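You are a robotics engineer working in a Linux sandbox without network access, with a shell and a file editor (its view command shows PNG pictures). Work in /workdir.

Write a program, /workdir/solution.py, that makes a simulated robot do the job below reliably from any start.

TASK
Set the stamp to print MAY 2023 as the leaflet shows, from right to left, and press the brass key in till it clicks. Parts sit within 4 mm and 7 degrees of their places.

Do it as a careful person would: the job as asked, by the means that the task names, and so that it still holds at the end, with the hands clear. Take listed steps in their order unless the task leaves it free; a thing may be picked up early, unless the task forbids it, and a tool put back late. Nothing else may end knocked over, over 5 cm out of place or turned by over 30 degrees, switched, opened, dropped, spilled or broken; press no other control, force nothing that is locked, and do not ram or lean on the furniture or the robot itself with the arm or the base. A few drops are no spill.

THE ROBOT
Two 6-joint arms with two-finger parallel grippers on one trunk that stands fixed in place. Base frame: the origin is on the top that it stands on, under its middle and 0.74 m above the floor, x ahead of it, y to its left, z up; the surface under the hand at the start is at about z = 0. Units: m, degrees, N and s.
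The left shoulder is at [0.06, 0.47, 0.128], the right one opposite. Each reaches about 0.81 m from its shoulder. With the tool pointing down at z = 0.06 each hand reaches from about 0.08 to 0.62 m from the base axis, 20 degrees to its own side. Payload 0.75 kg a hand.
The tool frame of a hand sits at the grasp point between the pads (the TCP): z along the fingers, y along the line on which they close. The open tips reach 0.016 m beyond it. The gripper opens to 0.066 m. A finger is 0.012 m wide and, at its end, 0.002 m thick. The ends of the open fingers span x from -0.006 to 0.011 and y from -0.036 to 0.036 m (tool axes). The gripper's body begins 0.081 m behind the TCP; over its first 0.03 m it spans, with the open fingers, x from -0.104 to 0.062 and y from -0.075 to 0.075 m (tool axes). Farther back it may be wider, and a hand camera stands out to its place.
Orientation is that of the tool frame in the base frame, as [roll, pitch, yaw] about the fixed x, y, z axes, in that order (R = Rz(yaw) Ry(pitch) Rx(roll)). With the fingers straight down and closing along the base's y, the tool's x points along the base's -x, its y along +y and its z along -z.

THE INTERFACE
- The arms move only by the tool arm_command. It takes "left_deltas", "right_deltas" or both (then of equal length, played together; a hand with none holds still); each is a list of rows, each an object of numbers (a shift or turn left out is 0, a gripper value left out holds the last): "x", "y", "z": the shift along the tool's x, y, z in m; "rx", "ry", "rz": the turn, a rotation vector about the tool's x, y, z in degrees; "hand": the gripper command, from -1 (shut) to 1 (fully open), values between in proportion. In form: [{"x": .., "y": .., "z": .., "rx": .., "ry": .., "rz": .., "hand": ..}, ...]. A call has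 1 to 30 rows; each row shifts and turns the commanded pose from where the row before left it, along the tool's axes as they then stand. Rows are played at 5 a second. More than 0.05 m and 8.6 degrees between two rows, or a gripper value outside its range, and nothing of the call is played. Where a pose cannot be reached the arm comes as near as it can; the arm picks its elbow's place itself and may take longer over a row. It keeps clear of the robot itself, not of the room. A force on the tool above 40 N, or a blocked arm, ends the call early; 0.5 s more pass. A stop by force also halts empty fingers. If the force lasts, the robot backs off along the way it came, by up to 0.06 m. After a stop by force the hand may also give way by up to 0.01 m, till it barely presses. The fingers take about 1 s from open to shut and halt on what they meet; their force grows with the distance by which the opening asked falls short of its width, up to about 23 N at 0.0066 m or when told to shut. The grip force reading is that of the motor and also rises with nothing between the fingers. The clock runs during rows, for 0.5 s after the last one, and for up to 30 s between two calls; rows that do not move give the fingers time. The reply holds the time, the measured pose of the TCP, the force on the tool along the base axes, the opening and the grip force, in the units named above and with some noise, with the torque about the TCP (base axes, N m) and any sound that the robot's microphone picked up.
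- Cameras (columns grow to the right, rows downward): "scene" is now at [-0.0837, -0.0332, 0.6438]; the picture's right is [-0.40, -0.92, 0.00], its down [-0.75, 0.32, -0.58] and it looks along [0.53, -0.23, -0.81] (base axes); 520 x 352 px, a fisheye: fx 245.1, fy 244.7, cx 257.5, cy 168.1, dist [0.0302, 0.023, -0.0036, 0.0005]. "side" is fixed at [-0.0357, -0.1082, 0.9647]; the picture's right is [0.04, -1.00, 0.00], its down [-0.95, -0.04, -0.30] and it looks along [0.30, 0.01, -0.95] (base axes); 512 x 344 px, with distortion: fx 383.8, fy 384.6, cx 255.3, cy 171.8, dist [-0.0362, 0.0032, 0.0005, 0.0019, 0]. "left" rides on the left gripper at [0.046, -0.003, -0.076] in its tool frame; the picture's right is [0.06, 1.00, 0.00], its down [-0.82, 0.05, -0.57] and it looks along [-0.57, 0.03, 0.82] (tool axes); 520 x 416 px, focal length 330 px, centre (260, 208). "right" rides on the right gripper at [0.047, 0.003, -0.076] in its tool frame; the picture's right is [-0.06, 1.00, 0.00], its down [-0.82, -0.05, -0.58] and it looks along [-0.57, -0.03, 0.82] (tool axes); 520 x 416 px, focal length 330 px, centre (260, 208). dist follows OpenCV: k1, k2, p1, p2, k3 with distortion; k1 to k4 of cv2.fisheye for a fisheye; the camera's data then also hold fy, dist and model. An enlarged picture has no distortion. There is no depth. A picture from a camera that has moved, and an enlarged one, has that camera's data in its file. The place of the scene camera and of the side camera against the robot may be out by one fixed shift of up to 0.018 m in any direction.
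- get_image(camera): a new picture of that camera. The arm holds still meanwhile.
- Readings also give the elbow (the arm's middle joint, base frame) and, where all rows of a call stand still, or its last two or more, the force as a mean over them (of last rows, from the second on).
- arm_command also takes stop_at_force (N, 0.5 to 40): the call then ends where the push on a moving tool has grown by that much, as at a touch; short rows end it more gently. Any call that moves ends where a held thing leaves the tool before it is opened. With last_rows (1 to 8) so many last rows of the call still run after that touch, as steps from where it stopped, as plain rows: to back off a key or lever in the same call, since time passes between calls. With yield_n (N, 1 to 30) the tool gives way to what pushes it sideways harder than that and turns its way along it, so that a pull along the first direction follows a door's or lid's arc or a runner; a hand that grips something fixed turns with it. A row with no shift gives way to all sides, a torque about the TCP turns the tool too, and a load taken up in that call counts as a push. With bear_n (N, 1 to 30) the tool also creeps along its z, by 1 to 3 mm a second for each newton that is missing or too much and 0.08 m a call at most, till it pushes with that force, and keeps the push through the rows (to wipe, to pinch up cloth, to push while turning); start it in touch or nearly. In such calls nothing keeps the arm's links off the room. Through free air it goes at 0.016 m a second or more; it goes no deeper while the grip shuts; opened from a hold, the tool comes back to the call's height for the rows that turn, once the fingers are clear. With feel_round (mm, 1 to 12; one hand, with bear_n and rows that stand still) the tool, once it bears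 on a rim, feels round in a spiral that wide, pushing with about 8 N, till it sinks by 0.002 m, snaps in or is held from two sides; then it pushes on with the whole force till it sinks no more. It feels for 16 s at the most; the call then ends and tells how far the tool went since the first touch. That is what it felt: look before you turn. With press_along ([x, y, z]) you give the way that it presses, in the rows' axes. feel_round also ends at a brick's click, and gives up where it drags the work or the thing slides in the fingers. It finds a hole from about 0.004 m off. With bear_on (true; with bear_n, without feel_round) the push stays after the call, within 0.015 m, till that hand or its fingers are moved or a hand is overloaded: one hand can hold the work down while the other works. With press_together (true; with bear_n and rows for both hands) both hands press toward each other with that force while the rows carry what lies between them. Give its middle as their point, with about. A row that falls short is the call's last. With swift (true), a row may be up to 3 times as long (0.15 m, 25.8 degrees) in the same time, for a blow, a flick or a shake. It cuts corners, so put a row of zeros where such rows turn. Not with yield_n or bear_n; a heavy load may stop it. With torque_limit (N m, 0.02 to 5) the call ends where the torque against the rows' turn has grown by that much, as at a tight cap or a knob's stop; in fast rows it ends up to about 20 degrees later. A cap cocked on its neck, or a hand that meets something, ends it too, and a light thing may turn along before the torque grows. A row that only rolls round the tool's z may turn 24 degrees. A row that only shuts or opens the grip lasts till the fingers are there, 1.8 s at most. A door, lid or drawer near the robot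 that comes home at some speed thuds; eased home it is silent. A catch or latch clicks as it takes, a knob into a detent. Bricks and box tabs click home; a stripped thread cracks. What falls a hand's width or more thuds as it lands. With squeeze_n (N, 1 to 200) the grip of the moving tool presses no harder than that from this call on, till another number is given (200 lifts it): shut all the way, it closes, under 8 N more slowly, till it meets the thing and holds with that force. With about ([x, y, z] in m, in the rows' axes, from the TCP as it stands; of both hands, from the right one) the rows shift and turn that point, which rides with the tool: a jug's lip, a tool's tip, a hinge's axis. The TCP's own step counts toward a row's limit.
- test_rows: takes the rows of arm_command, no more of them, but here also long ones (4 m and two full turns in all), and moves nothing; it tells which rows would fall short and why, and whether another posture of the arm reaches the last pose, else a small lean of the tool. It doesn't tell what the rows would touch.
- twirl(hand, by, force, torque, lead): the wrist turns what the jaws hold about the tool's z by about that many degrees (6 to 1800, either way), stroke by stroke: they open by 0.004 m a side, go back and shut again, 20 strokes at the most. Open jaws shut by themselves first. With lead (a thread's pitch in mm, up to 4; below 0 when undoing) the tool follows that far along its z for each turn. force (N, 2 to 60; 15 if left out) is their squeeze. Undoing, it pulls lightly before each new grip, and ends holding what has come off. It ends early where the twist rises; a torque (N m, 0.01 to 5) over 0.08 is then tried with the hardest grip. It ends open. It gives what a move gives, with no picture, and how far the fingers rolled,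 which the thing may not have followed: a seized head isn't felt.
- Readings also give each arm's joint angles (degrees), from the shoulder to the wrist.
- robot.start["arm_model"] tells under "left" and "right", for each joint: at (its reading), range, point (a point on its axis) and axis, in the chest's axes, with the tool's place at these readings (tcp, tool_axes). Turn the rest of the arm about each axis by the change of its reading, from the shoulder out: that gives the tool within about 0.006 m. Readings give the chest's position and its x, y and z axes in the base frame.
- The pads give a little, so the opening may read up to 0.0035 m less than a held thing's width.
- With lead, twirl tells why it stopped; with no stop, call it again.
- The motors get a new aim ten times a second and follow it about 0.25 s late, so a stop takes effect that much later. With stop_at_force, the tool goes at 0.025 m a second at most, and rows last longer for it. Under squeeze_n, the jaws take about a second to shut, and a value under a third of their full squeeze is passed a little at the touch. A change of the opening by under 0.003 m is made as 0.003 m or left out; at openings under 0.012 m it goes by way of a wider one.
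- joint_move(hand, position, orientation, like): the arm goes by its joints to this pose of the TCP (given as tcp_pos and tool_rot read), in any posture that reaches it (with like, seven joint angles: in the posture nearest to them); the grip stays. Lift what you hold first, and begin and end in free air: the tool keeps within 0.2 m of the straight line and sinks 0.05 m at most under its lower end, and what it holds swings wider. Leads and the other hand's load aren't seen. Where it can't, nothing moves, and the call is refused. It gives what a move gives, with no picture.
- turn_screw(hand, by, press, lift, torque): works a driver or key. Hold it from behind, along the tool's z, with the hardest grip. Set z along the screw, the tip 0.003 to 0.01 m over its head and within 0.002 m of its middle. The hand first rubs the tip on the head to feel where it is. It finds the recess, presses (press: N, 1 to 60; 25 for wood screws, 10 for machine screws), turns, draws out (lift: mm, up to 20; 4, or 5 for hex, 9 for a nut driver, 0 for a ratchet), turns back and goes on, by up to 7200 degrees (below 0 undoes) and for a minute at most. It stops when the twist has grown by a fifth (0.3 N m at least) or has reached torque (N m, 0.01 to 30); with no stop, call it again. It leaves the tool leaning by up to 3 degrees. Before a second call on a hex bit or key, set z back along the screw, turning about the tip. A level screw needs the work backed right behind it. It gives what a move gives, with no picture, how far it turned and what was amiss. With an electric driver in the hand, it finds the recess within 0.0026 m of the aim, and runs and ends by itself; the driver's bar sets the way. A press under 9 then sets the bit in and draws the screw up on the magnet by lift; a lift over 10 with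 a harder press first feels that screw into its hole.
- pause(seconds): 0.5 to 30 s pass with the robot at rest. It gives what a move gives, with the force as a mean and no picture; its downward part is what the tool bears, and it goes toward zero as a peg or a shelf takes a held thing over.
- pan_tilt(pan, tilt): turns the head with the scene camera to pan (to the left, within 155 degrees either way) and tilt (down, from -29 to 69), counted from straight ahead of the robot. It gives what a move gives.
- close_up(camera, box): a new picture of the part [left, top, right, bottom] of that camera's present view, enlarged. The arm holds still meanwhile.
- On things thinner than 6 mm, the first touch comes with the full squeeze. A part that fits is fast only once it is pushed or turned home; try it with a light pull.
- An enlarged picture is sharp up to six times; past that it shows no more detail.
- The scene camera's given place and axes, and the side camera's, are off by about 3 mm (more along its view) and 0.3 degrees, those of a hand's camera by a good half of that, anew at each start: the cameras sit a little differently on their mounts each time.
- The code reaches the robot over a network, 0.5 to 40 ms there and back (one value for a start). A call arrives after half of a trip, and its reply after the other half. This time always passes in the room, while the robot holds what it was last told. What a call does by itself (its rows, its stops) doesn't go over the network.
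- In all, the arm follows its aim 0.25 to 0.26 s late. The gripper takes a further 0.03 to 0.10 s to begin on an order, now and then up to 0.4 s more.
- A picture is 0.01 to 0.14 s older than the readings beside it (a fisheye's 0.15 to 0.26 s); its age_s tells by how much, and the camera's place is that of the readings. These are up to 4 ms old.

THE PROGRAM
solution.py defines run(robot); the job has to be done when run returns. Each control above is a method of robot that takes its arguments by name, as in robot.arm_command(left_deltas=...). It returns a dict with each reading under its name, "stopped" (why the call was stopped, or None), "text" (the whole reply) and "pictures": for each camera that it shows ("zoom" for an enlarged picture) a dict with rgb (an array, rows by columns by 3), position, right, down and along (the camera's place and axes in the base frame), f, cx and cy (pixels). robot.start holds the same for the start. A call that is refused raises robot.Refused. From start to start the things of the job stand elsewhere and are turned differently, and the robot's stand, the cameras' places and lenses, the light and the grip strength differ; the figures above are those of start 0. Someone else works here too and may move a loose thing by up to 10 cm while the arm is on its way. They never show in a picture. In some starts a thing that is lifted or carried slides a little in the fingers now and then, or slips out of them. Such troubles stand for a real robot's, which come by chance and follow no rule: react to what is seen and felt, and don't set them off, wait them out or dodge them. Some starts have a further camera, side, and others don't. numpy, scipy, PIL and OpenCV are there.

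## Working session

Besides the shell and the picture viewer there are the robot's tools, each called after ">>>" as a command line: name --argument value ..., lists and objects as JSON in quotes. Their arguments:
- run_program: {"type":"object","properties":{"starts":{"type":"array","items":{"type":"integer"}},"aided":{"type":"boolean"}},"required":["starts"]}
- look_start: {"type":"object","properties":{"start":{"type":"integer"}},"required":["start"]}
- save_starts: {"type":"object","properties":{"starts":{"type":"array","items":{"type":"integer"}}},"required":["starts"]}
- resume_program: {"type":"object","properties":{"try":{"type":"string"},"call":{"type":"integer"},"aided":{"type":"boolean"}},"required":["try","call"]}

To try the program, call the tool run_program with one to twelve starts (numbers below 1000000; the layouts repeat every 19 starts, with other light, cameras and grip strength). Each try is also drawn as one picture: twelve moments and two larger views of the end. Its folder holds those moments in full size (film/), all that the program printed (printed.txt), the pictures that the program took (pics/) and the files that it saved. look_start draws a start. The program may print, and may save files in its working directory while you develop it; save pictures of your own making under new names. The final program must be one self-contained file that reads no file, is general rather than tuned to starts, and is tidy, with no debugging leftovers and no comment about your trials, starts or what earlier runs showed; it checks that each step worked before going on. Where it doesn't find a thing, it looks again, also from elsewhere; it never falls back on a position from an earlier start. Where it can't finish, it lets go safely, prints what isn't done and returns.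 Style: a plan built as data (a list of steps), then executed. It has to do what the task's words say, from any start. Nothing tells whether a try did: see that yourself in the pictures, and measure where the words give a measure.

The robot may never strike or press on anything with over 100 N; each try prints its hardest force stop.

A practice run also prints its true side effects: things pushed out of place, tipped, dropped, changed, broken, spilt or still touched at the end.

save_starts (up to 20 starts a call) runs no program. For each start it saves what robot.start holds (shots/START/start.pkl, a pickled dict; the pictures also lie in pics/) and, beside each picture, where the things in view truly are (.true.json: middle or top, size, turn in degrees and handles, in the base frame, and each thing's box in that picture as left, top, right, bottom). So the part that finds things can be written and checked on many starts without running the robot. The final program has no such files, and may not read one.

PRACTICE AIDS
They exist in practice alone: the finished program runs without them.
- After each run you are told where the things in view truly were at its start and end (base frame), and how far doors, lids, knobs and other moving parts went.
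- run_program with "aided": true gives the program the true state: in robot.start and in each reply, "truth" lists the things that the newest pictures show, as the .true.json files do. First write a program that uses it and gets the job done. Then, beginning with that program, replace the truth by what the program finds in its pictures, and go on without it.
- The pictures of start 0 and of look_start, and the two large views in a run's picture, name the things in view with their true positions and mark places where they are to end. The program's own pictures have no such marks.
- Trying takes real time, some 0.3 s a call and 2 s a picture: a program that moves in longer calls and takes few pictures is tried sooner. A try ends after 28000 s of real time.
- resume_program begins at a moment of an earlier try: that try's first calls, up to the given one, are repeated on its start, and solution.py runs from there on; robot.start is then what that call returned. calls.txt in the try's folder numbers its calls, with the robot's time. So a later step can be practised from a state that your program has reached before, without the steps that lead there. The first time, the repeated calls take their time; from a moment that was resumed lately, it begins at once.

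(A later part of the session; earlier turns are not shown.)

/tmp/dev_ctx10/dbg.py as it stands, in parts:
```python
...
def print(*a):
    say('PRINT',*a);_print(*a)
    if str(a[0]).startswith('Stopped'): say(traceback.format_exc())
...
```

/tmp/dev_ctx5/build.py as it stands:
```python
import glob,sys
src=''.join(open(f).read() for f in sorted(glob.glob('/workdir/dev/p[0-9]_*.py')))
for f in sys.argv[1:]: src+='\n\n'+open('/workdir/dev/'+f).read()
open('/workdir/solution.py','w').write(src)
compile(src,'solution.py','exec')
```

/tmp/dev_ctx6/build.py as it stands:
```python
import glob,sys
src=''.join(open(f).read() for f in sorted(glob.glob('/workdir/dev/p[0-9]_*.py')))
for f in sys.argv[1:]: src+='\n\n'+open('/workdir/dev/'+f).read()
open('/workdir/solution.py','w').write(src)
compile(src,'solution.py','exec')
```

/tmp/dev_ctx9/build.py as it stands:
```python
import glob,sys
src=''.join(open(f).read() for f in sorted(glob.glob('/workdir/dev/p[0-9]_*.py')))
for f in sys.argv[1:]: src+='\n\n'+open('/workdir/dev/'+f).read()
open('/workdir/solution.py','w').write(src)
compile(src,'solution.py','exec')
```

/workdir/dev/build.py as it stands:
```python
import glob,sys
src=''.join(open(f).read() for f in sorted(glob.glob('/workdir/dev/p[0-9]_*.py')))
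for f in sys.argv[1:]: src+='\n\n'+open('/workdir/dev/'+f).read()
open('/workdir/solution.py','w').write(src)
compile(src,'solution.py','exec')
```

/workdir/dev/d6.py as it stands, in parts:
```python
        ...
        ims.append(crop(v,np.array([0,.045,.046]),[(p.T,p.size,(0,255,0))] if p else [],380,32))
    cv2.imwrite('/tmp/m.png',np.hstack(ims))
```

```bash
cd /workdir/dev && cat p7_plan.py
```

```text
# ---------------------------------------------------------------- choosing grips and places to regrip
# A grip is the pose of the hand's tip in the part's frame: one of the directions, shifted by one of the offsets.

LEANS, YAWS = np.arange(-55, 56, 5) * DEG, np.arange(0, 360, 15) * DEG
HAND_POSES = spin(2, YAWS)[:, None] @ spin(1, np.pi + LEANS)
DIRECTIONS = np.concatenate([pose(axes=next(R for R in SQUARE_TURNS if R[:, 1] @ axis > 0.5))
                             @ spin(1, np.arange(0, 360, 5) * DEG) for axis in AXES])
OFFSETS = np.array([pose([x * MM, 0, z * MM]) for x in range(-7, 8) for z in np.arange(-7.5, 7, 1.5)])
RESTS = np.array([spin(2, YAWS) @ pose(axes=next(R for R in SQUARE_TURNS if R[2] @ axis > 0.5)) for axis in AXES])
SKEWS = np.array([-25, -17, -9, 9, 17, 25]) * DEG       # turns that shutting fingers can give to a part at rest
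TILTS = np.array([0, 2, 4]) * DEG       # how far a part may lean away from the robot in the channel, which adds reach
ROW_TOP = FLOOR + BLOCK_HEIGHT + RELIEF
FINGER_OUTLINE = np.vstack([finger_section(back * MM, 0, 1)[[0, 3]] for back in range(0, 36, 2)])
TRANSFER = 2.5      # the cost of picking a part up once more
Choice = namedtuple("Choice", "cost arm grip opening")


def face_up(T):
    """Which of the axes of a part at rest points up."""
    return int(np.argmax(AXES @ T[2, :3]))


def on_holder(part):
    return CRADLE.height_over(part.place[None] * [1, 1, 0])[0] > 0


def hand_costs(arm, tips, terrain):
    """The cost of coming down to these poses, for all but the ends of the fingers."""
    lean = np.arccos(np.clip(-tips[..., 2, 2], -1, 1))
    cost = 0.4 * (lean / (45 * DEG)) ** 2 + np.maximum(arm.strain(tips), arm.strain(raised(tips)))
    return cost + penalty(terrain.headroom(tips, BODY), 4 * MM, 16 * MM)


def hold_costs(size, grips):
    """The cost of grips for how little of the pads lies on the part, and how far from its middle."""
    backs, widths = np.meshgrid(np.arange(1, 26, 2) * MM, np.arange(-8, 11, 1.5) * MM)
    on_pad = (widths > -5.15 * MM - 0.15 * backs) & (widths < 5.15 * MM + 0.235 * backs)
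    pad = np.stack([widths, 0 * backs, -backs], -1)[on_pad]
    touch = (np.abs(carry(np.float32(grips), np.float32(pad))) < size / 2).all(-1)
    middle = carry(grips, (touch @ pad / np.maximum(touch.sum(-1, keepdims=True), 1))[..., None, :])[..., 0, :]
    return 1.5 * penalty(3.0 * touch.sum(-1), 25, 170) + 0.3 * (np.linalg.norm(middle, axis=-1) / (8 * MM)) ** 2


def floor_room(size, up, grips):
    """How far the fingers' ends stay above the surface on which the part rests with this axis up."""
    return (carry(grips, FINGER_OUTLINE[:2]) @ up).min(-1) + np.abs(up) @ size / 2


def slot_room(tips, slot):
    """How far the fingers stay above the rails, and from the part on the right."""
    points = carry(tips, FINGER_OUTLINE)
    beside = np.maximum(points[..., 1] - slot.place[1] + slot.size[1] / 2, points[..., 2] - ROW_TOP - 2 * MM)
    return points[..., 2].min(-1) - 14 * MM * np.abs(tips[..., 2, 1]) - RAIL_TOP, beside.min(-1)


def usable(R):
    """Whether the fingers close level and point down steeply enough."""
    return (np.abs(R[..., 2, 1]) < 0.15) & (R[..., 2, 2] < -np.cos(LEANS[-1] + 2 * DEG))


def free_places(obstacles):
    """Places on the slate with room to set a part down, spread out."""
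    places = grid(np.arange(-60, 125, 10) * MM, np.arange(-250, 255, 10) * MM, SLATE_TOP).reshape(-1, 3)
    room = np.minimum(np.min([box.distance(places + 5 * MM * Z) for box in obstacles], 0), 60 * MM)
    merit = np.where(room > 34 * MM, room - 0.1 * np.abs(places[:, 1]), -np.inf)
    chosen = []
    while len(chosen) < 18 and merit.max() > -np.inf:
        chosen.append(places[merit.argmax()])
        merit[np.linalg.norm(places - chosen[-1], axis=1) < 55 * MM] = -np.inf
    return np.array(chosen)


class Planner:
    """The cheapest way to get one part into its slot, by way of the slate where it has to be turned or handed over.

    A part goes into the slot only from standing upright, where its character can be read.
    """

    def __init__(self, arms, slot, terrain, obstacles, taken):
        self.arms, self.slot, self.terrain, self.obstacles = arms, slot, terrain, obstacles
        size = slot.size
        flips = HALF_TURNS[:4 if slot.reversible else 2 if slot.name in ("0", *PLAIN) else 1]
        foot = pose(slot.place - size / 2 * Z)
        self.slots = np.array([foot @ spin(1, tilt) @ pose(size / 2 * Z, R) for tilt in TILTS for R in flips])
        self.upright = (np.abs(AXES[:, 2]) if slot.reversible else AXES[:, 2]) > 0.5
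        self.grips = DIRECTIONS[:, None] @ OFFSETS
        self.hold = hold_costs(size, self.grips)
        self.floor = np.array([penalty(floor_room(size, up, self.grips), 1.5 * MM, 4.5 * MM) for up in AXES])
        self.insert = np.full((len(arms),) + self.hold.shape, np.inf)
        apt = (self.hold < np.inf) & usable(self.slots[:, None] @ DIRECTIONS).any(0)[:, None]
        self.insert[:, apt] = [self.insert_costs(arm, self.grips[apt], 1).min(0) for arm in arms]
        places = free_places(obstacles + taken)
        self.rests = np.array([[shifted(rest, place + np.abs(up) @ size / 2 * Z) for up, rest in zip(AXES, RESTS)]
                               for place in places])
        R = (RESTS[:, :, None] @ DIRECTIONS)[..., :3, :3]
        yaw = np.round(np.arctan2(-R[..., 0, 1], R[..., 1, 1]) / YAWS[1]).astype(int) % len(YAWS)
        lean = np.abs(np.arctan2(R[..., 2, :1], -R[..., 2, 2:]) - LEANS).argmin(-1)
        tips = np.array([shifted(HAND_POSES, place + 6 * MM * Z) for place in places])
        reach = np.array([np.where(usable(R), hand_costs(arm, tips, terrain)[:, yaw, lean], np.inf) for arm in arms])
        reach[:, LABEL.distance(places) < 15 * MM] += 0.7 * (slot.name in PLAIN)        # bare metal shows badly on white
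        self.values = np.full(self.rests.shape[:3], np.inf)       # by place, face up and yaw
        for _ in range(4):
            stage = (reach + self.values[..., None]).min((1, 3))
            self.stage = (stage[..., None] + self.floor).min(1) + TRANSFER
            take = np.stack([self.grip_costs(face).min(-1) for face in range(6)], 1)
            self.values = (reach + take[:, None, :, None]).min((0, -1))

    def insert_costs(self, arm, grips, margin):
        """By pose of the slot and grip, the cost of setting the part; margin 1 leaves room for a grip that is a bit off."""
        def by_grip(tips):
            over, beside = slot_room(tips, self.slot)
            costs = penalty(over, (0.3 + 1.2 * margin) * MM, 4.5 * MM) + 1.5 * penalty(beside, (margin - 0.3) * MM, 3 * MM)
            good = (costs < np.inf) & usable(tips) & (np.abs(tips[..., 0, 1]) > 0.5)
            costs[good] += 2 * hand_costs(arm, shifted(tips[good], 2 * MM * margin * Y), self.terrain)
            return np.where(good, costs, np.inf)
        return np.array([by_grip(slot @ grips) + 25 * abs(slot[2, 0]) for slot in self.slots])

    def grip_costs(self, face):
        """By arm, direction and offset, the cost from gripping a part that rests with this face up to the end."""
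        return self.hold + self.floor[face] + (np.minimum(self.stage, self.insert) if self.upright[face] else self.stage)

    def choices(self, part):
        """Ways to pick the part up, the best first. After them come skewed grips, which only turn it into reach."""
        yield from self.skewed_choices(part, 0)
        if not on_holder(part):
            yield from heapq.merge(*(self.skewed_choices(part, skew) for skew in SKEWS), key=lambda choice: choice.cost)

    def skewed_choices(self, part, skew):
        """Grips that would suit the part once it is turned by skew, the best first, one for each arm and direction."""
        T = nudged(part.T, np.r_[0, 0, 0, skew * Z])
        tips = T @ DIRECTIONS
        ways = np.flatnonzero(usable(tips))
        near = [box for box in self.obstacles + [SLATE] if box.distance(part.place) < 50 * MM
                and box.corners()[:, 2].max() > level_of(part.place) + MM]
        wedging = 20 * on_holder(part) * (1 + tips[:, 2, 2:3])
        found = []
        for arm, costs in zip(self.arms, self.grip_costs(face_up(part.T)) + wedging + 2 * abs(skew)):
            for way, reach in zip(ways, hand_costs(arm, shifted(tips[ways], -2 * MM * Z), self.terrain)):
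                found.append((reach + costs[way].min(), arm, way, costs[way]))
        ready = []
        for bound, arm, way, costs in sorted(found, key=lambda f: f[0]) + [(np.inf,) * 4]:
            ready.sort(key=lambda choice: choice.cost)
            while ready and ready[0].cost < bound:
                yield ready.pop(0)
            if bound == np.inf:
                return
            tips = T @ self.grips[way, costs < np.inf]
            costs = costs[costs < np.inf] + hand_costs(arm, tips, self.terrain)
            width = (np.abs(DIRECTIONS[way, :3, 1]) @ part.size + 20 * MM * np.sin(abs(skew))) / np.cos(skew)
            options = []
            for gap, extra in ((6 * MM, 0), (2.5 * MM, 0.4)):
                fingers = np.vstack([finger_points(width + 2 * g, (0, 3, 6, 10, 14, 19, 24, 30, 36)) for g in (0, gap)])
                room = np.min([box.distance(carry(tips, fingers)).min(-1) for box in near] + [np.ones(len(tips))], 0)
                total = costs + extra + 2 * penalty(room, 1 * MM, 6 * MM)
                options.append(Choice(total.min(), arm, inverse(part.T) @ tips[total.argmin()], width + 2 * gap))
            ready.append(min(options, key=lambda choice: choice.cost))

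    def targets(self, arm, grip, may_insert):
        """Poses to which a part in this grip can go, the best first, and whether each is the slot."""
        rests = self.rests.reshape(-1, 4, 4)
        floor = np.array([penalty(floor_room(self.slot.size, up, grip), 0, 4.5 * MM) for up in AXES])
        stage = (self.values + floor[:, None]).ravel() + TRANSFER + np.linalg.norm(rests[:, :2, 3], axis=1)
        stage += np.where(usable(rests @ grip), hand_costs(arm, rests @ grip, self.terrain), np.inf)
        insert = np.where(may_insert, 0.2 * self.insert_costs(arm, grip[None], 0)[:, 0], np.inf)
        poses, costs = np.concatenate([self.slots, rests]), np.r_[insert, stage]
        return [(poses[i], i < len(self.slots)) for i in np.argsort(costs) if costs[i] < np.inf]


VIEW_POSES = (spin(2, YAWS)[:, None, None] @ spin(1, np.pi + np.array([-30, -15, 0, 15, 30]) * DEG)[:, None]
              @ spin(0, np.array([-30, -15, 0, 15, 30]) * DEG)).reshape(-1, 4, 4)


def viewpoints(arm, point, distance, terrain, wish):
    """Poses of the tip from which the camera sees a point between the open fingers, the best first."""
    tips = shifted(VIEW_POSES, point) @ pose([0.3 * distance, 0, -distance])
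    costs = hand_costs(arm, tips, terrain) + penalty(terrain.headroom(tips, LOADED_HAND), 15 * MM, 30 * MM) + wish(tips)
    return [tips[i] for i in np.argsort(costs) if costs[i] < np.inf]
```

```bash
cd /workdir/dev && python3 build.py && cmp /workdir/solution.py /workdir/final_v4.py && awk '{ if (length($0)>m) m=length($0) } END {print "longest",m, "lines",NR}' /workdir/solution.py; grep -nE "truth|pickle|open\(|say\(|dbg|STATE|start [0-9]" /workdir/solution.py; python3 -m pyflakes /workdir/solution.py 2>&1 | head; md5sum /workdir/solution.py
```

```text
longest 125 lines 1947
python3.13: No module named pyflakes
597d11fc6cadc5e55c116cf391221c9d  /workdir/solution.py
```

>>> run_program --starts '[1995,1996,1997,1998,1999,2000]'

```text
start 1995: the program ran to its end; ended at 931 s after 758 calls; force stops 0; side effects: none; picture: runs/052_start1995/film.png
truly, at the start (base frame, m): letter m block middle [0.233, 0.006, 0.027], turned -62.0 degrees; letter a block middle [0.369, 0.053, 0.027], turned 33.0 degrees; letter y block middle [0.253, -0.071, 0.027], turned 169.0 degrees; blank spacer middle [0.456, -0.034, 0.005], turned -33.0 degrees; figure two block middle [0.428, 0.118, 0.027], turned -134.0 degrees; figure zero block middle [0.279, -0.386, 0.013], turned -94.0 degrees; figure two block middle [0.186, 0.097, 0.013], turned 53.0 degrees; figure three block middle [0.391, -0.068, 0.027], turned 161.0 degrees; locking key middle [0.451, -0.209, 0.007], turned -179.0 degrees; figure four block middle [0.33, 0.16, 0.027], turned -92.0 degrees; letter u block middle [0.27, 0.16, 0.027], turned -87.0 degrees; type holder middle [0.3, -0.075, 0.03], turned -90.0 degrees; letter n block middle [0.33, -0.255, 0.027], turned -91.0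 degrees; letter j block middle [0.39, -0.255, 0.027], turned -89.0 degrees; typesetting slate middle [0.33, -0.075, 0.011], turned -90.0 degrees; stamp leaflet middle [0.605, -0.064, 0.133], turned -89.0 degrees
truly, at the end (base frame, m): letter m block middle [0.3, -0.132, 0.047], turned -90.0 degrees; letter a block middle [0.3, -0.112, 0.047], turned -90.0 degrees; letter y block middle [0.3, -0.095, 0.047], turned -90.0 degrees; blank spacer middle [0.3, -0.083, 0.045], turned 90.0 degrees; figure two block middle [0.3, -0.043, 0.047], turned -90.0 degrees; figure zero block middle [0.3, -0.057, 0.047], turned 90.0 degrees; figure two block middle [0.3, -0.071, 0.047], turned -90.0 degrees; figure three block middle [0.3, -0.03, 0.047], turned -90.0 degrees; locking key middle [0.3, -0.016, 0.045], turned 90.0 degrees; letter n block middle [0.33, -0.255, 0.027], turned -91.0 degrees; red ink pad lid middle [0.175, 0.597, 0.008], turned -73.0 degrees; letter j block middle [0.39, -0.255, 0.027], turned -89.0 degrees; ink pad block middle [0.26, 0.672, 0.013], turned -90.0 degrees; blue ink pad lid middle [0.175, 0.672, 0.008], turned -88.0 degrees; letter u block middle [0.27, 0.16, 0.027], turned -87.0 degrees; figure four block middle [0.33, 0.16, 0.027], turned -92.0 degrees
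The key does not click; turning it over
The stamp is set to MAY 2023 and locked.

start 1996: the program ran to its end; ended at 623 s after 540 calls; force stops 0; side effects: none; picture: runs/052_start1996/film.png
truly, at the start (base frame, m): letter m block middle [0.329, 0.049, 0.027], turned -128.0 degrees; letter a block middle [0.158, -0.142, 0.027], turned -30.0 degrees; letter y block middle [0.121, -0.17, 0.027], turned 22.0 degrees; blank spacer middle [0.315, 0.152, 0.025], turned -7.0 degrees; figure two block middle [0.219, 0.122, 0.027], turned -84.0 degrees; figure zero block middle [0.082, 0.061, 0.007], turned 40.0 degrees; figure two block middle [0.248, 0.066, 0.027], turned 158.0 degrees; figure three block middle [0.284, 0.123, 0.027], turned 69.0 degrees; locking key middle [0.259, -0.312, 0.01], turned -86.0 degrees; stamp leaflet middle [0.458, -0.037, 0.133], turned -89.0 degrees; type holder middle [0.2, -0.025, 0.03], turned -90.0 degrees; letter j block middle [0.29, -0.205, 0.027], turned -89.0 degrees; letter n block middle [0.23, -0.205, 0.027], turned -91.0 degrees; typesetting slate middle [0.23, -0.025, 0.011], turned -90.0 degrees; figure four block middle [0.23, 0.21, 0.027], turned -92.0 degrees; letter u block middle [0.17, 0.21, 0.027], turned -87.0 degrees
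truly, at the end (base frame, m): letter m block middle [0.2, -0.082, 0.047], turned -90.0 degrees; letter a block middle [0.2, -0.062, 0.047], turned -90.0 degrees; letter y block middle [0.2, -0.045, 0.047], turned -90.0 degrees; blank spacer middle [0.2, -0.033, 0.045], turned 90.0 degrees; figure two block middle [0.2, -0.021, 0.047], turned -90.0 degrees; figure zero block middle [0.2, -0.007, 0.047], turned 90.0 degrees; figure two block middle [0.2, 0.007, 0.047], turned -90.0 degrees; figure three block middle [0.2, 0.02, 0.047], turned -90.0 degrees; locking key middle [0.2, 0.034, 0.045], turned -90.0 degrees; figure four block middle [0.23, 0.21, 0.027], turned -92.0 degrees; letter j block middle [0.29, -0.205, 0.027], turned -89.0 degrees; letter n block middle [0.23, -0.205, 0.027], turned -91.0 degrees; letter u block middle [0.17, 0.21, 0.027], turned -87.0 degrees; cloth middle [0.336, 0.725, 0.019], its own corners [[0.415, 0.715, 0.001], [0.371, 0.634, 0.003], [0.228, 0.659, 0.022], [0.36, 0.782, 0.003]], 23% lying open; red ink pad lid middle [0.075, 0.647, 0.008], turned -73.0 degrees; ink pad block middle [0.16, 0.722, 0.013], turned -90.0 degrees
the key is not where it was; looking again
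The stamp is set to MAY 2023 and locked.

start 1997: the program ran to its end; ended at 837 s after 691 calls; force stops 0; side effects: none; picture: runs/052_start1997/film.png
truly, at the start (base frame, m): letter m block middle [0.365, -0.089, 0.027], turned -43.0 degrees; letter a block middle [0.19, 0.232, 0.009], turned -80.0 degrees; letter y block middle [0.398, -0.051, 0.027], turned -171.0 degrees; blank spacer middle [0.266, 0.262, 0.005], turned 177.0 degrees; figure two block middle [0.189, -0.126, 0.013], turned 41.0 degrees; figure zero block middle [0.433, 0.027, 0.027], turned 161.0 degrees; figure two block middle [0.254, -0.117, 0.027], turned -75.0 degrees; figure three block middle [0.222, -0.188, 0.027], turned 67.0 degrees; locking key middle [0.308, -0.126, 0.021], turned -61.0 degrees; type holder middle [0.3, -0.025, 0.03], turned -90.0 degrees; typesetting slate middle [0.33, -0.025, 0.011], turned -90.0 degrees; letter u block middle [0.27, 0.21, 0.027], turned -87.0 degrees; figure four block middle [0.33, 0.21, 0.027], turned -92.0 degrees; letter n block middle [0.33, -0.205, 0.027], turned -91.0 degrees; letter j block middle [0.39, -0.205, 0.027], turned -89.0 degrees; stamp leaflet middle [0.598, 0.012, 0.133], turned -91.0 degrees
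truly, at the end (base frame, m): letter m block middle [0.3, -0.081, 0.047], turned -90.0 degrees; letter a block middle [0.3, -0.062, 0.047], turned -90.0 degrees; letter y block middle [0.3, -0.045, 0.047], turned -90.0 degrees; blank spacer middle [0.3, -0.032, 0.045], turned 90.0 degrees; figure two block middle [0.3, 0.007, 0.047], turned -90.0 degrees; figure zero block middle [0.3, -0.007, 0.047], turned 90.0 degrees; figure two block middle [0.3, -0.021, 0.047], turned -90.0 degrees; figure three block middle [0.3, 0.02, 0.047], turned -90.0 degrees; locking key middle [0.3, 0.034, 0.045], turned 90.0 degrees; letter u block middle [0.27, 0.21, 0.027], turned -87.0 degrees; figure four block middle [0.33, 0.21, 0.027], turned -92.0 degrees; red ink pad lid middle [0.175, 0.647, 0.008], turned -73.0 degrees; letter n block middle [0.33, -0.205, 0.027], turned -91.0 degrees; letter j block middle [0.39, -0.205, 0.027], turned -89.0 degrees; ink pad block middle [0.26, 0.722, 0.013], turned -90.0 degrees; blue ink pad lid middle [0.175, 0.722, 0.008], turned -88.0 degrees
The key does not click; turning it over
The stamp is set to MAY 2023 and locked.

start 1998: the program ran to its end; ended at 886 s after 756 calls; force stops 0; side effects: none; picture: runs/052_start1998/film.png
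truly, at the start (base frame, m): letter m block middle [0.202, -0.08, 0.013], turned 156.0 degrees; letter a block middle [0.424, 0.168, 0.027], turned 141.0 degrees; letter y block middle [0.432, 0.001, 0.027], turned -129.0 degrees; blank spacer middle [0.408, -0.11, 0.025], turned -17.0 degrees; figure two block middle [0.319, -0.323, 0.013], turned -123.0 degrees; figure zero block middle [0.379, 0.01, 0.027], turned -17.0 degrees; figure two block middle [0.379, -0.047, 0.027], turned 81.0 degrees; figure three block middle [0.465, -0.193, 0.01], turned -70.0 degrees; locking key middle [0.222, -0.205, 0.021], turned 154.0 degrees; type holder middle [0.3, -0.025, 0.03], turned -90.0 degrees; typesetting slate middle [0.33, -0.025, 0.011], turned -90.0 degrees; letter u block middle [0.27, 0.21, 0.027], turned -87.0 degrees; figure four block middle [0.33, 0.21, 0.027], turned -92.0 degrees; letter j block middle [0.39, -0.205, 0.027], turned -89.0 degrees; letter n block middle [0.33, -0.205, 0.027], turned -91.0 degrees; stamp leaflet middle [0.597, -0.035, 0.133], turned -92.0 degrees
truly, at the end (base frame, m): letter m block middle [0.3, -0.081, 0.047], turned -90.0 degrees; letter a block middle [0.3, -0.062, 0.047], turned -90.0 degrees; letter y block middle [0.299, -0.045, 0.047], turned -90.0 degrees; blank spacer middle [0.3, -0.032, 0.045], turned -90.0 degrees; figure two block middle [0.3, 0.007, 0.047], turned -90.0 degrees; figure zero block middle [0.3, -0.007, 0.047], turned -90.0 degrees; figure two block middle [0.3, -0.021, 0.047], turned -90.0 degrees; figure three block middle [0.3, 0.02, 0.047], turned -90.0 degrees; locking key middle [0.3, 0.034, 0.045], turned 90.0 degrees; letter u block middle [0.27, 0.234, 0.023], turned 91.0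 degrees; figure four block middle [0.33, 0.21, 0.027], turned -92.0 degrees; letter n block middle [0.33, -0.205, 0.027], turned -91.0 degrees; letter j block middle [0.39, -0.205, 0.027], turned -89.0 degrees; red ink pad lid middle [0.175, 0.647, 0.008], turned -73.0 degrees; ink pad block middle [0.26, 0.722, 0.013], turned -90.0 degrees; blue ink pad lid middle [0.175, 0.722, 0.008], turned -88.0 degrees
the left arm was stopped: stopped in row 5 (left hand): the held thing left the tool; the commanded pose is now the measured one; looking again
The key does not click; turning it over
The stamp is set to MAY 2023 and locked.

start 1999: the program ran to its end; ended at 823 s after 717 calls; force stops 0; side effects: none; picture: runs/052_start1999/film.png
truly, at the start (base frame, m): letter m block middle [0.096, -0.048, 0.027], turned 137.0 degrees; letter a block middle [0.282, -0.141, 0.027], turned 53.0 degrees; letter y block middle [0.225, -0.264, 0.027], turned -57.0 degrees; blank spacer middle [0.083, -0.095, 0.025], turned -136.0 degrees; figure two block middle [0.254, -0.09, 0.027], turned -176.0 degrees; figure zero block middle [0.251, -0.016, 0.027], turned 24.0 degrees; figure two block middle [0.274, 0.029, 0.027], turned 8.0 degrees; figure three block middle [0.215, 0.016, 0.027], turned -46.0 degrees; locking key middle [0.308, -0.191, 0.011], turned -10.0 degrees; cloth middle [0.286, 0.725, 0.019], its own corners [[0.366, 0.715, 0.001], [0.322, 0.634, 0.003], [0.178, 0.659, 0.022], [0.311, 0.782, 0.003]], 23% lying open; letter j block middle [0.24, -0.205, 0.027], turned -89.0 degrees; letter n block middle [0.18, -0.205, 0.027], turned -91.0 degrees; figure four block middle [0.18, 0.21, 0.027], turned -92.0 degrees; stamp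 leaflet middle [0.452, -0.059, 0.133], turned -93.0 degrees; letter u block middle [0.12, 0.21, 0.027], turned -88.0 degrees; ink pad block middle [0.11, 0.722, 0.013], turned -90.0 degrees
truly, at the end (base frame, m): letter m block middle [0.15, -0.081, 0.047], turned -90.0 degrees; letter a block middle [0.151, -0.062, 0.047], turned -90.0 degrees; letter y block middle [0.151, -0.045, 0.047], turned -90.0 degrees; blank spacer middle [0.151, -0.032, 0.045], turned 90.0 degrees; figure two block middle [0.151, -0.021, 0.047], turned -90.0 degrees; figure zero block middle [0.151, -0.007, 0.047], turned 90.0 degrees; figure two block middle [0.151, 0.008, 0.047], turned -90.0 degrees; figure three block middle [0.151, 0.021, 0.047], turned -90.0 degrees; locking key middle [0.15, 0.035, 0.045], turned 90.0 degrees; letter j block middle [0.24, -0.205, 0.027], turned -89.0 degrees; figure four block middle [0.18, 0.21, 0.027], turned -92.0 degrees; letter n block middle [0.18, -0.205, 0.027], turned -91.0 degrees; letter u block middle [0.12, 0.21, 0.027], turned -88.0 degrees; cloth middle [0.286, 0.725, 0.019], its own corners [[0.366, 0.715, 0.001], [0.322, 0.634, 0.003], [0.178, 0.659, 0.022], [0.311, 0.782, 0.003]], 23% lying open; red ink pad lid middle [0.025, 0.647, 0.008], turned -73.0 degrees; ink pad block middle [0.11, 0.722, 0.013], turned -90.0 degrees
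The key does not click; turning it over
the key is not where it was; looking again
The stamp is set to MAY 2023 and locked.

start 2000: the program ran to its end; ended at 1107 s after 926 calls; force stops 0; side effects: none; picture: runs/052_start2000/film.png
truly, at the start (base frame, m): letter m block middle [0.189, -0.028, 0.01], turned 77.0 degrees; letter a block middle [0.396, 0.132, 0.027], turned 97.0 degrees; letter y block middle [0.227, -0.228, 0.027], turned 174.0 degrees; blank spacer middle [0.39, -0.088, 0.025], turned 174.0 degrees; figure two block middle [0.432, -0.033, 0.027], turned 155.0 degrees; figure zero block middle [0.432, -0.139, 0.027], turned 174.0 degrees; figure two block middle [0.266, 0.054, 0.027], turned -107.0 degrees; figure three block middle [0.207, -0.285, 0.013], turned -57.0 degrees; locking key middle [0.269, -0.385, 0.007], turned 5.0 degrees; cloth middle [0.436, 0.675, 0.019], its own corners [[0.515, 0.665, 0.001], [0.471, 0.584, 0.003], [0.328, 0.61, 0.022], [0.46, 0.732, 0.003]], 23% lying open; letter n block middle [0.33, -0.255, 0.027], turned -91.0 degrees; letter j block middle [0.39, -0.255, 0.027], turned -89.0 degrees; ink pad block middle [0.26, 0.672, 0.013], turned -90.0 degrees; red ink pad lid middle [0.175, 0.597, 0.008], turned -73.0 degrees; type holder middle [0.3, -0.075, 0.03], turned -90.0 degrees; blue ink pad lid middle [0.175, 0.672, 0.008], turned -88.0 degrees
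truly, at the end (base frame, m): letter m block middle [0.3, -0.131, 0.047], turned -90.0 degrees; letter a block middle [0.3, -0.112, 0.047], turned -90.0 degrees; letter y block middle [0.3, -0.095, 0.047], turned -90.0 degrees; blank spacer middle [0.3, -0.082, 0.045], turned 90.0 degrees; figure two block middle [0.301, -0.043, 0.047], turned -90.0 degrees; figure zero block middle [0.3, -0.057, 0.047], turned -90.0 degrees; figure two block middle [0.3, -0.071, 0.047], turned -90.0 degrees; figure three block middle [0.3, -0.03, 0.047], turned -90.0 degrees; locking key middle [0.3, -0.016, 0.045], turned 90.0 degrees; letter n block middle [0.33, -0.255, 0.027], turned -91.0 degrees; red ink pad lid middle [0.175, 0.597, 0.008], turned -73.0 degrees; letter j block middle [0.39, -0.255, 0.027], turned -89.0 degrees; ink pad block middle [0.26, 0.672, 0.013], turned -90.0 degrees; blue ink pad lid middle [0.175, 0.672, 0.008], turned -88.0 degrees; letter u block middle [0.27, 0.16, 0.027], turned -87.0 degrees; figure four block middle [0.33, 0.16, 0.027], turned -92.0 degrees
The key does not click; turning it over
the right arm was stopped: stopped in row 1 (right hand): the held thing left the tool; the commanded pose is now the measured one; looking again
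The key does not click; turning it over
The stamp is set to MAY 2023 and locked.
```

View /workdir/runs/052_start1998/film.png

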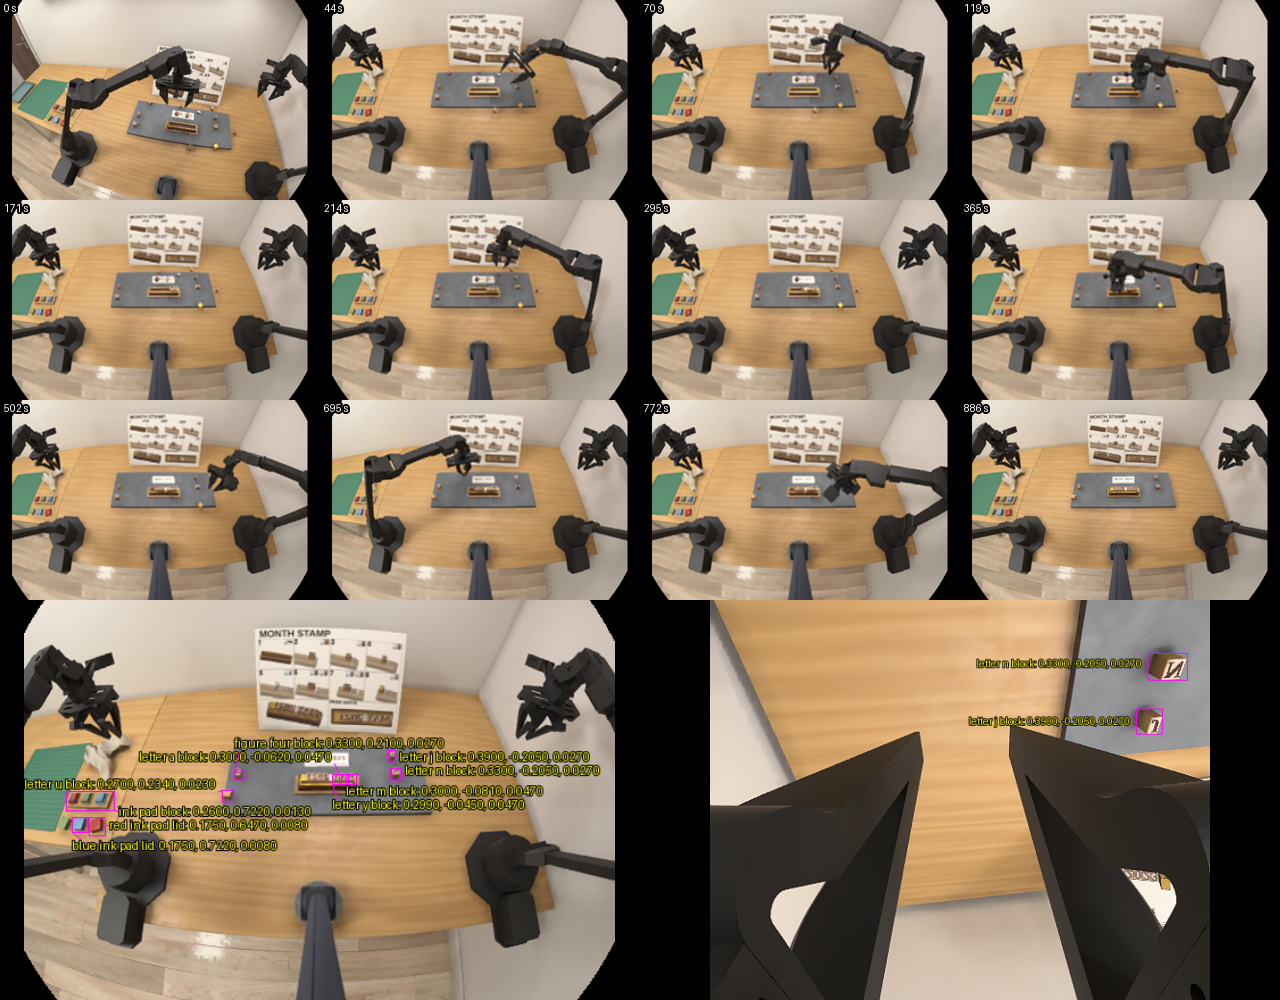

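```bash
cd /workdir/runs/052_start1998; ls; ls film; ls pics | wc -l; grep -n -iE "left the tool|thud|stopped|heard" calls.txt | cut -c1-260; head -5 calls.txt | cut -c1-300
```

```text
calls.txt
film
film.png
pics
printed.txt
solution.py
00_0s.png
01_44s.png
02_70s.png
03_119s.png
04_171s.png
05_214s.png
06_295s.png
07_365s.png
08_502s.png
09_695s.png
10_772s.png
11_886s.png
384
1 2.1 s joint_move
2 3.2 s joint_move
3 4.3 s pan_tilt
4 4.3 s get_image
5 4.3 s close_up
```

```bash
cd /workdir/runs/052_start1998; python3 - <<'E'
import cv2,glob,numpy as np
F=sorted(glob.glob('film/*.png'))
ims=[]
for f in F[1:]:
    im=cv2.imread(f);h,w=im.shape[:2]
    c=im[int(.3*h):int(.62*h),int(.3*w):int(.55*w)]
    c=cv2.resize(c,(390,338),interpolation=cv2.INTER_CUBIC);cv2.putText(c,f[5:-4],(4,20),0,.7,(0,255,0),2);ims.append(c)
print(im.shape)
ims.append(ims[-1]*0)
cv2.imwrite('/tmp/m.png',np.vstack([np.hstack(ims[i:i+4]) for i in (0,4,8)]))
E
awk '{print $1,$2,$4}' calls.txt | grep -E "close_up|joint_move" | tr '\n' ';' | cut -c1-3500
```

```text
(400, 640, 3)
1 2.1 joint_move;2 3.2 joint_move;5 4.3 close_up;6 4.6 close_up;7 4.7 close_up;8 4.7 close_up;9 4.7 close_up;10 4.7 close_up;11 4.7 close_up;12 4.8 close_up;13 4.8 close_up;56 73.6 close_up;57 73.6 close_up;58 73.6 close_up;59 73.6 close_up;60 73.7 close_up;61 73.7 close_up;62 73.7 close_up;63 73.7 close_up;67 92.0 close_up;102 129.6 close_up;107 136.6 close_up;138 166.4 close_up;144 175.8 close_up;174 205.0 close_up;179 210.8 close_up;210 241.9 close_up;215 249.7 close_up;254 290.3 close_up;260 299.4 close_up;293 330.2 close_up;299 340.0 close_up;329 368.9 close_up;334 376.2 close_up;366 424.6 close_up;396 460.2 close_up;430 491.4 close_up;436 503.2 close_up;468 546.3 close_up;484 562.3 joint_move;490 567.2 close_up;492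 572.0 close_up;493 572.0 close_up;494 572.0 close_up;495 572.0 close_up;496 572.1 close_up;497 572.1 close_up;498 572.1 close_up;499 572.1 close_up;503 584.9 close_up;543 629.4 close_up;612 710.4 close_up;618 719.9 close_up;659 771.8 close_up;692 808.7 close_up;723 847.9 close_up;
```

View /tmp/m.png

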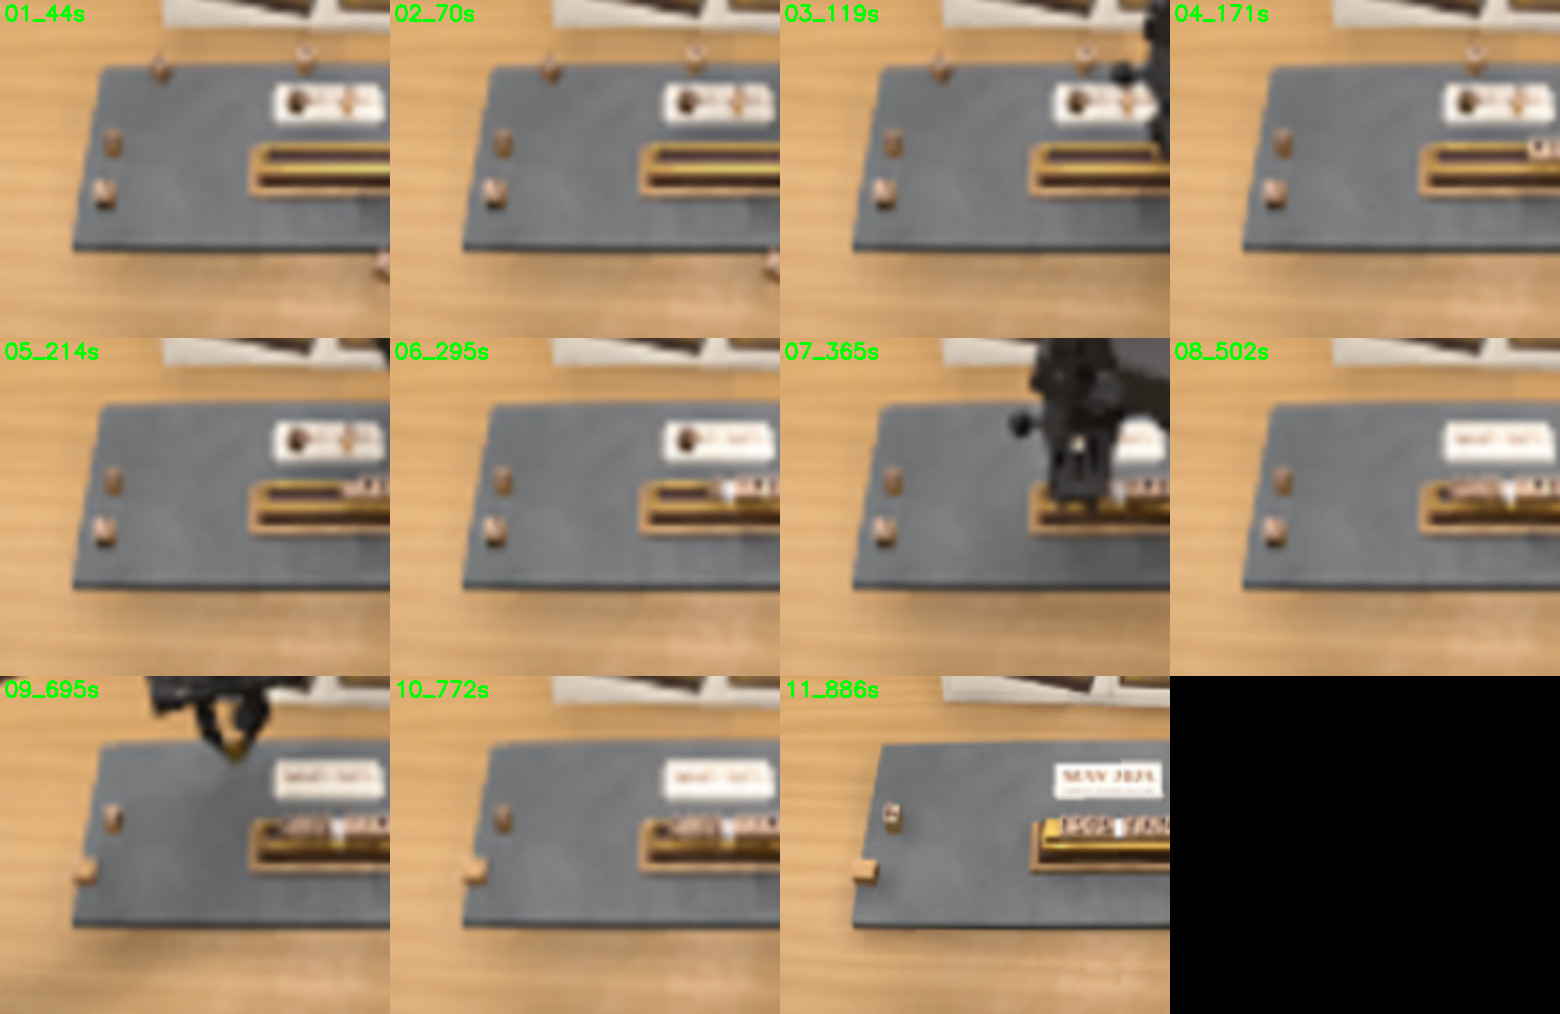

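```bash
cd /workdir/runs/052_start1998; sed -n 466,510p calls.txt | tr '\n' ';'; echo; python3 - <<'E'
import cv2,glob,numpy as np,os,json
calls=[l.split() for l in open('calls.txt')]
P=[c for c in calls if c[3] in('get_image','close_up')]
F=sorted(glob.glob('pics/*.png'),key=lambda f:int(os.path.basename(f).split('_')[0]))
print(len(P),len(F),F[:6])
F=F[len(F)-len(P):]
ims=[]
for c,f in zip(P,F):
    if 466<=int(c[0])<=510 and not (493<=int(c[0])<=495 or 497<=int(c[0])<=499):
        im=cv2.resize(cv2.imread(f),(390,312));cv2.putText(im,f'{c[0]} {c[1]}s {os.path.basename(f)[:-4]}',(4,20),0,.6,(0,255,0),2);ims.append(im)
ims=ims[:16]
while len(ims)%4: ims.append(ims[0]*0)
cv2.imwrite('/tmp/m.png',np.vstack([np.hstack(ims[i:i+4]) for i in range(0,len(ims),4)]))
E
```

```text
466 546.2 s arm_command;467 546.3 s get_image;468 546.3 s close_up;469 547.9 s test_rows;470 549.1 s arm_command;471 550.4 s arm_command;472 551.9 s arm_command;473 553.0 s arm_command;474 553.0 s get_image;475 554.5 s arm_command;476 555.2 s arm_command;477 556.1 s arm_command;478 556.1 s get_image;479 558.1 s arm_command;480 558.2 s get_image;481 558.3 s test_rows;482 560.3 s arm_command;483 561.6 s arm_command;484 562.3 s joint_move;485 563.5 s arm_command;486 563.5 s test_rows;487 565.4 s arm_command;488 567.1 s arm_command;489 567.1 s get_image;490 567.2 s close_up;491 572.0 s arm_command;492 572.0 s close_up;493 572.0 s close_up;494 572.0 s close_up;495 572.0 s close_up;496 572.1 s close_up;497 572.1 s close_up;498 572.1 s close_up;499 572.1 s close_up;500 582.3 s test_rows;501 584.8 s arm_command;502 584.8 s get_image;503 584.9 s close_up;504 586.5 s test_rows;505 592.4 s arm_command;506 593.6 s arm_command;507 595.1 s arm_command;508 596.2 s arm_command;509 596.2 s get_image;510 597.6 s arm_command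;
188 192 ['pics/000_scene.png', 'pics/000_left.png', 'pics/000_right.png', 'pics/000_side.png', 'pics/004_scene.png', 'pics/005_zoom.png']
```

View /tmp/m.png

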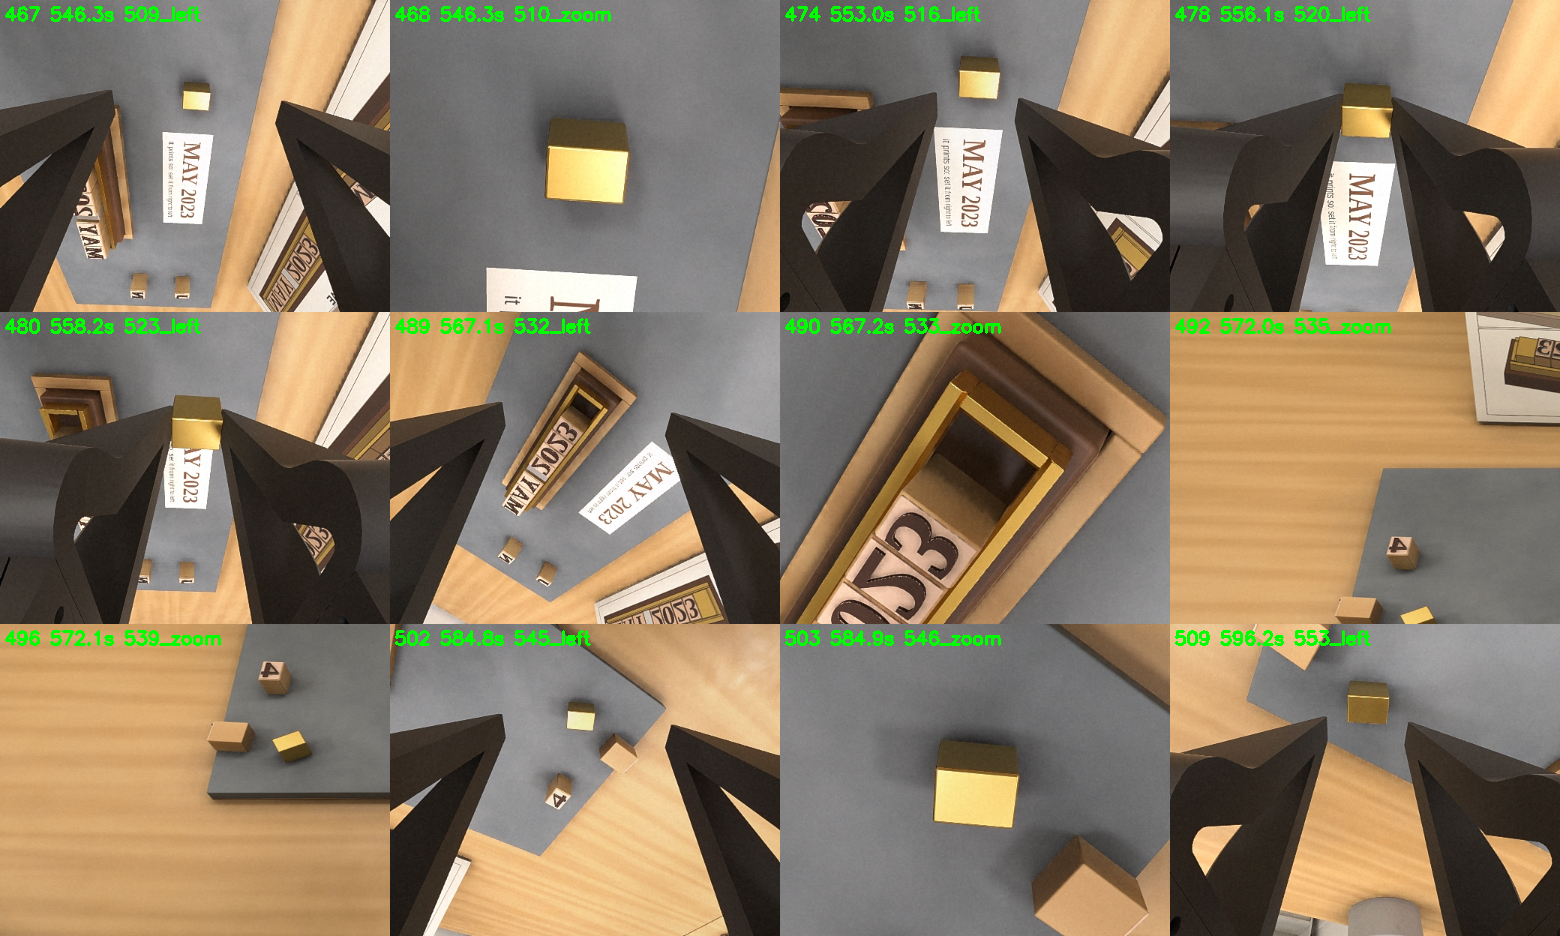

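```bash
cd /workdir/runs; for d in 0[2-5]*; do [ -f $d/dbg.txt ] || continue; grep -n -E "STOPPED.*left the tool|slipped out" $d/dbg.txt | grep -v "PRINT the .* arm was" | while IFS=: read n rest; do h=$(head -$n $d/dbg.txt | grep -E "  held " | tail -1 | cut -c1-130); s=$(head -$n $d/dbg.txt | grep -E "  shut " | tail -1 | cut -d']' -f2); echo "$d | $(echo $rest | cut -c1-50) | $h |$s"; done; done; ls -d 0[2-5]*/dbg.txt | wc -l
```

```text
029_start43 | [1248s #955] STOPPED stopped in row 7 (right hand) | [1214s #929]   held key 0.18>0.14 slid [-0.2  0.1  0.9 -0.9] at [90.3  0.4 50.4] lean 9 ERR [1.3 0.4 1.4] tilt 178 yaw -165.0 |   shut right 0.0187 32.5
030_start48 | [244s #196] STOPPED stopped in row 2 (left hand):  | [209s #166]   held Y 0.92>0.95 slid [ 0.  -0.  -0.1 -0.3] at [ -0.7 -16.5  46.9] lean 1 ERR [0.3 0.5 0.5] tilt 1 yaw -90.0 |   shut left 0.0189 21.7
031_start57 | [273s #208] STOPPED stopped in row 9 (right hand): | [270s #206]   held spacer 0.31>0.44 slid [-0.2 -0.2  0.5  0.6] at [156.8  39.3 104.5] lean 15 ERR [ 0.8  0.3 -0.5] tilt 90 yaw -12 |   shut right 0.0188 33.0
039_start112 | [1009s #822] STOPPED stopped in row 6 (left hand): | [980s #798]   held key 0.34>0.34 slid [ 0.   0.   0.1 -0.3] at [ 99.1 209.2  51.6] lean 40 ERR [0.1 0.2 0.6] tilt 90 yaw 135.0 |   shut left 0.0131 20.8
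040_start122 | [695s #578] STOPPED stopped in row 7 (right hand): | [652s #546]   held key 0.27>0.22 slid [-0.2 -0.2  0.3 -0.2] at [120.9 150.2  49. ] lean 40 ERR [0.9 1.2 0. ] tilt 90 yaw -15.0 |   shut right 0.0129 33.0
040_start122 | [795s #638] STOPPED stopped in row 7 (left hand):  | [759s #614]   held key 0.29>0.46 slid [ 0.1  0.1  0.1 -1. ] at [91.4 99.  50.9] lean -55 ERR [ 0.4  1.  -0.1] tilt 1 yaw 45.0 |   shut left 0.0189 33.2
043_start1023 | [827s #666] STOPPED stopped in row 6 (left hand):  | [793s #641]   held key 0.45>0.44 slid [ 0.  -0.   0.  -0.4] at [89.6 99.6 50.2] lean -49 ERR [ 0.6 -0.4  0.2] tilt 179 yaw -75.0 |   shut left 0.0189 32.9
044_start141 | [760s #617] STOPPED stopped in row 15 (left hand): | [756s #615]   held key 0.43>0.45 slid [-0.  -0.1 -0.  -0.8] at [ 87.2 105.  101.5] lean -5 ERR [ 0.2  1.  -0.5] tilt 1 yaw -135.0 |   shut left 0.019 25.3
050_start1040 | [2961s #1099] STOPPED stopped in row 4 (right hand |  |   shut right 0.0189 33.0
051_start1042 | [950s #759] STOPPED stopped in row 7 (left hand):  | [920s #735]   held key 0.32>0.26 slid [-0.   0.1  0.1 -0. ] at [ 99.4 209.7  48.4] lean 40 ERR [0.4 0.7 0.4] tilt 90 yaw -30.0 |   shut left 0.0129 32.9
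94
```

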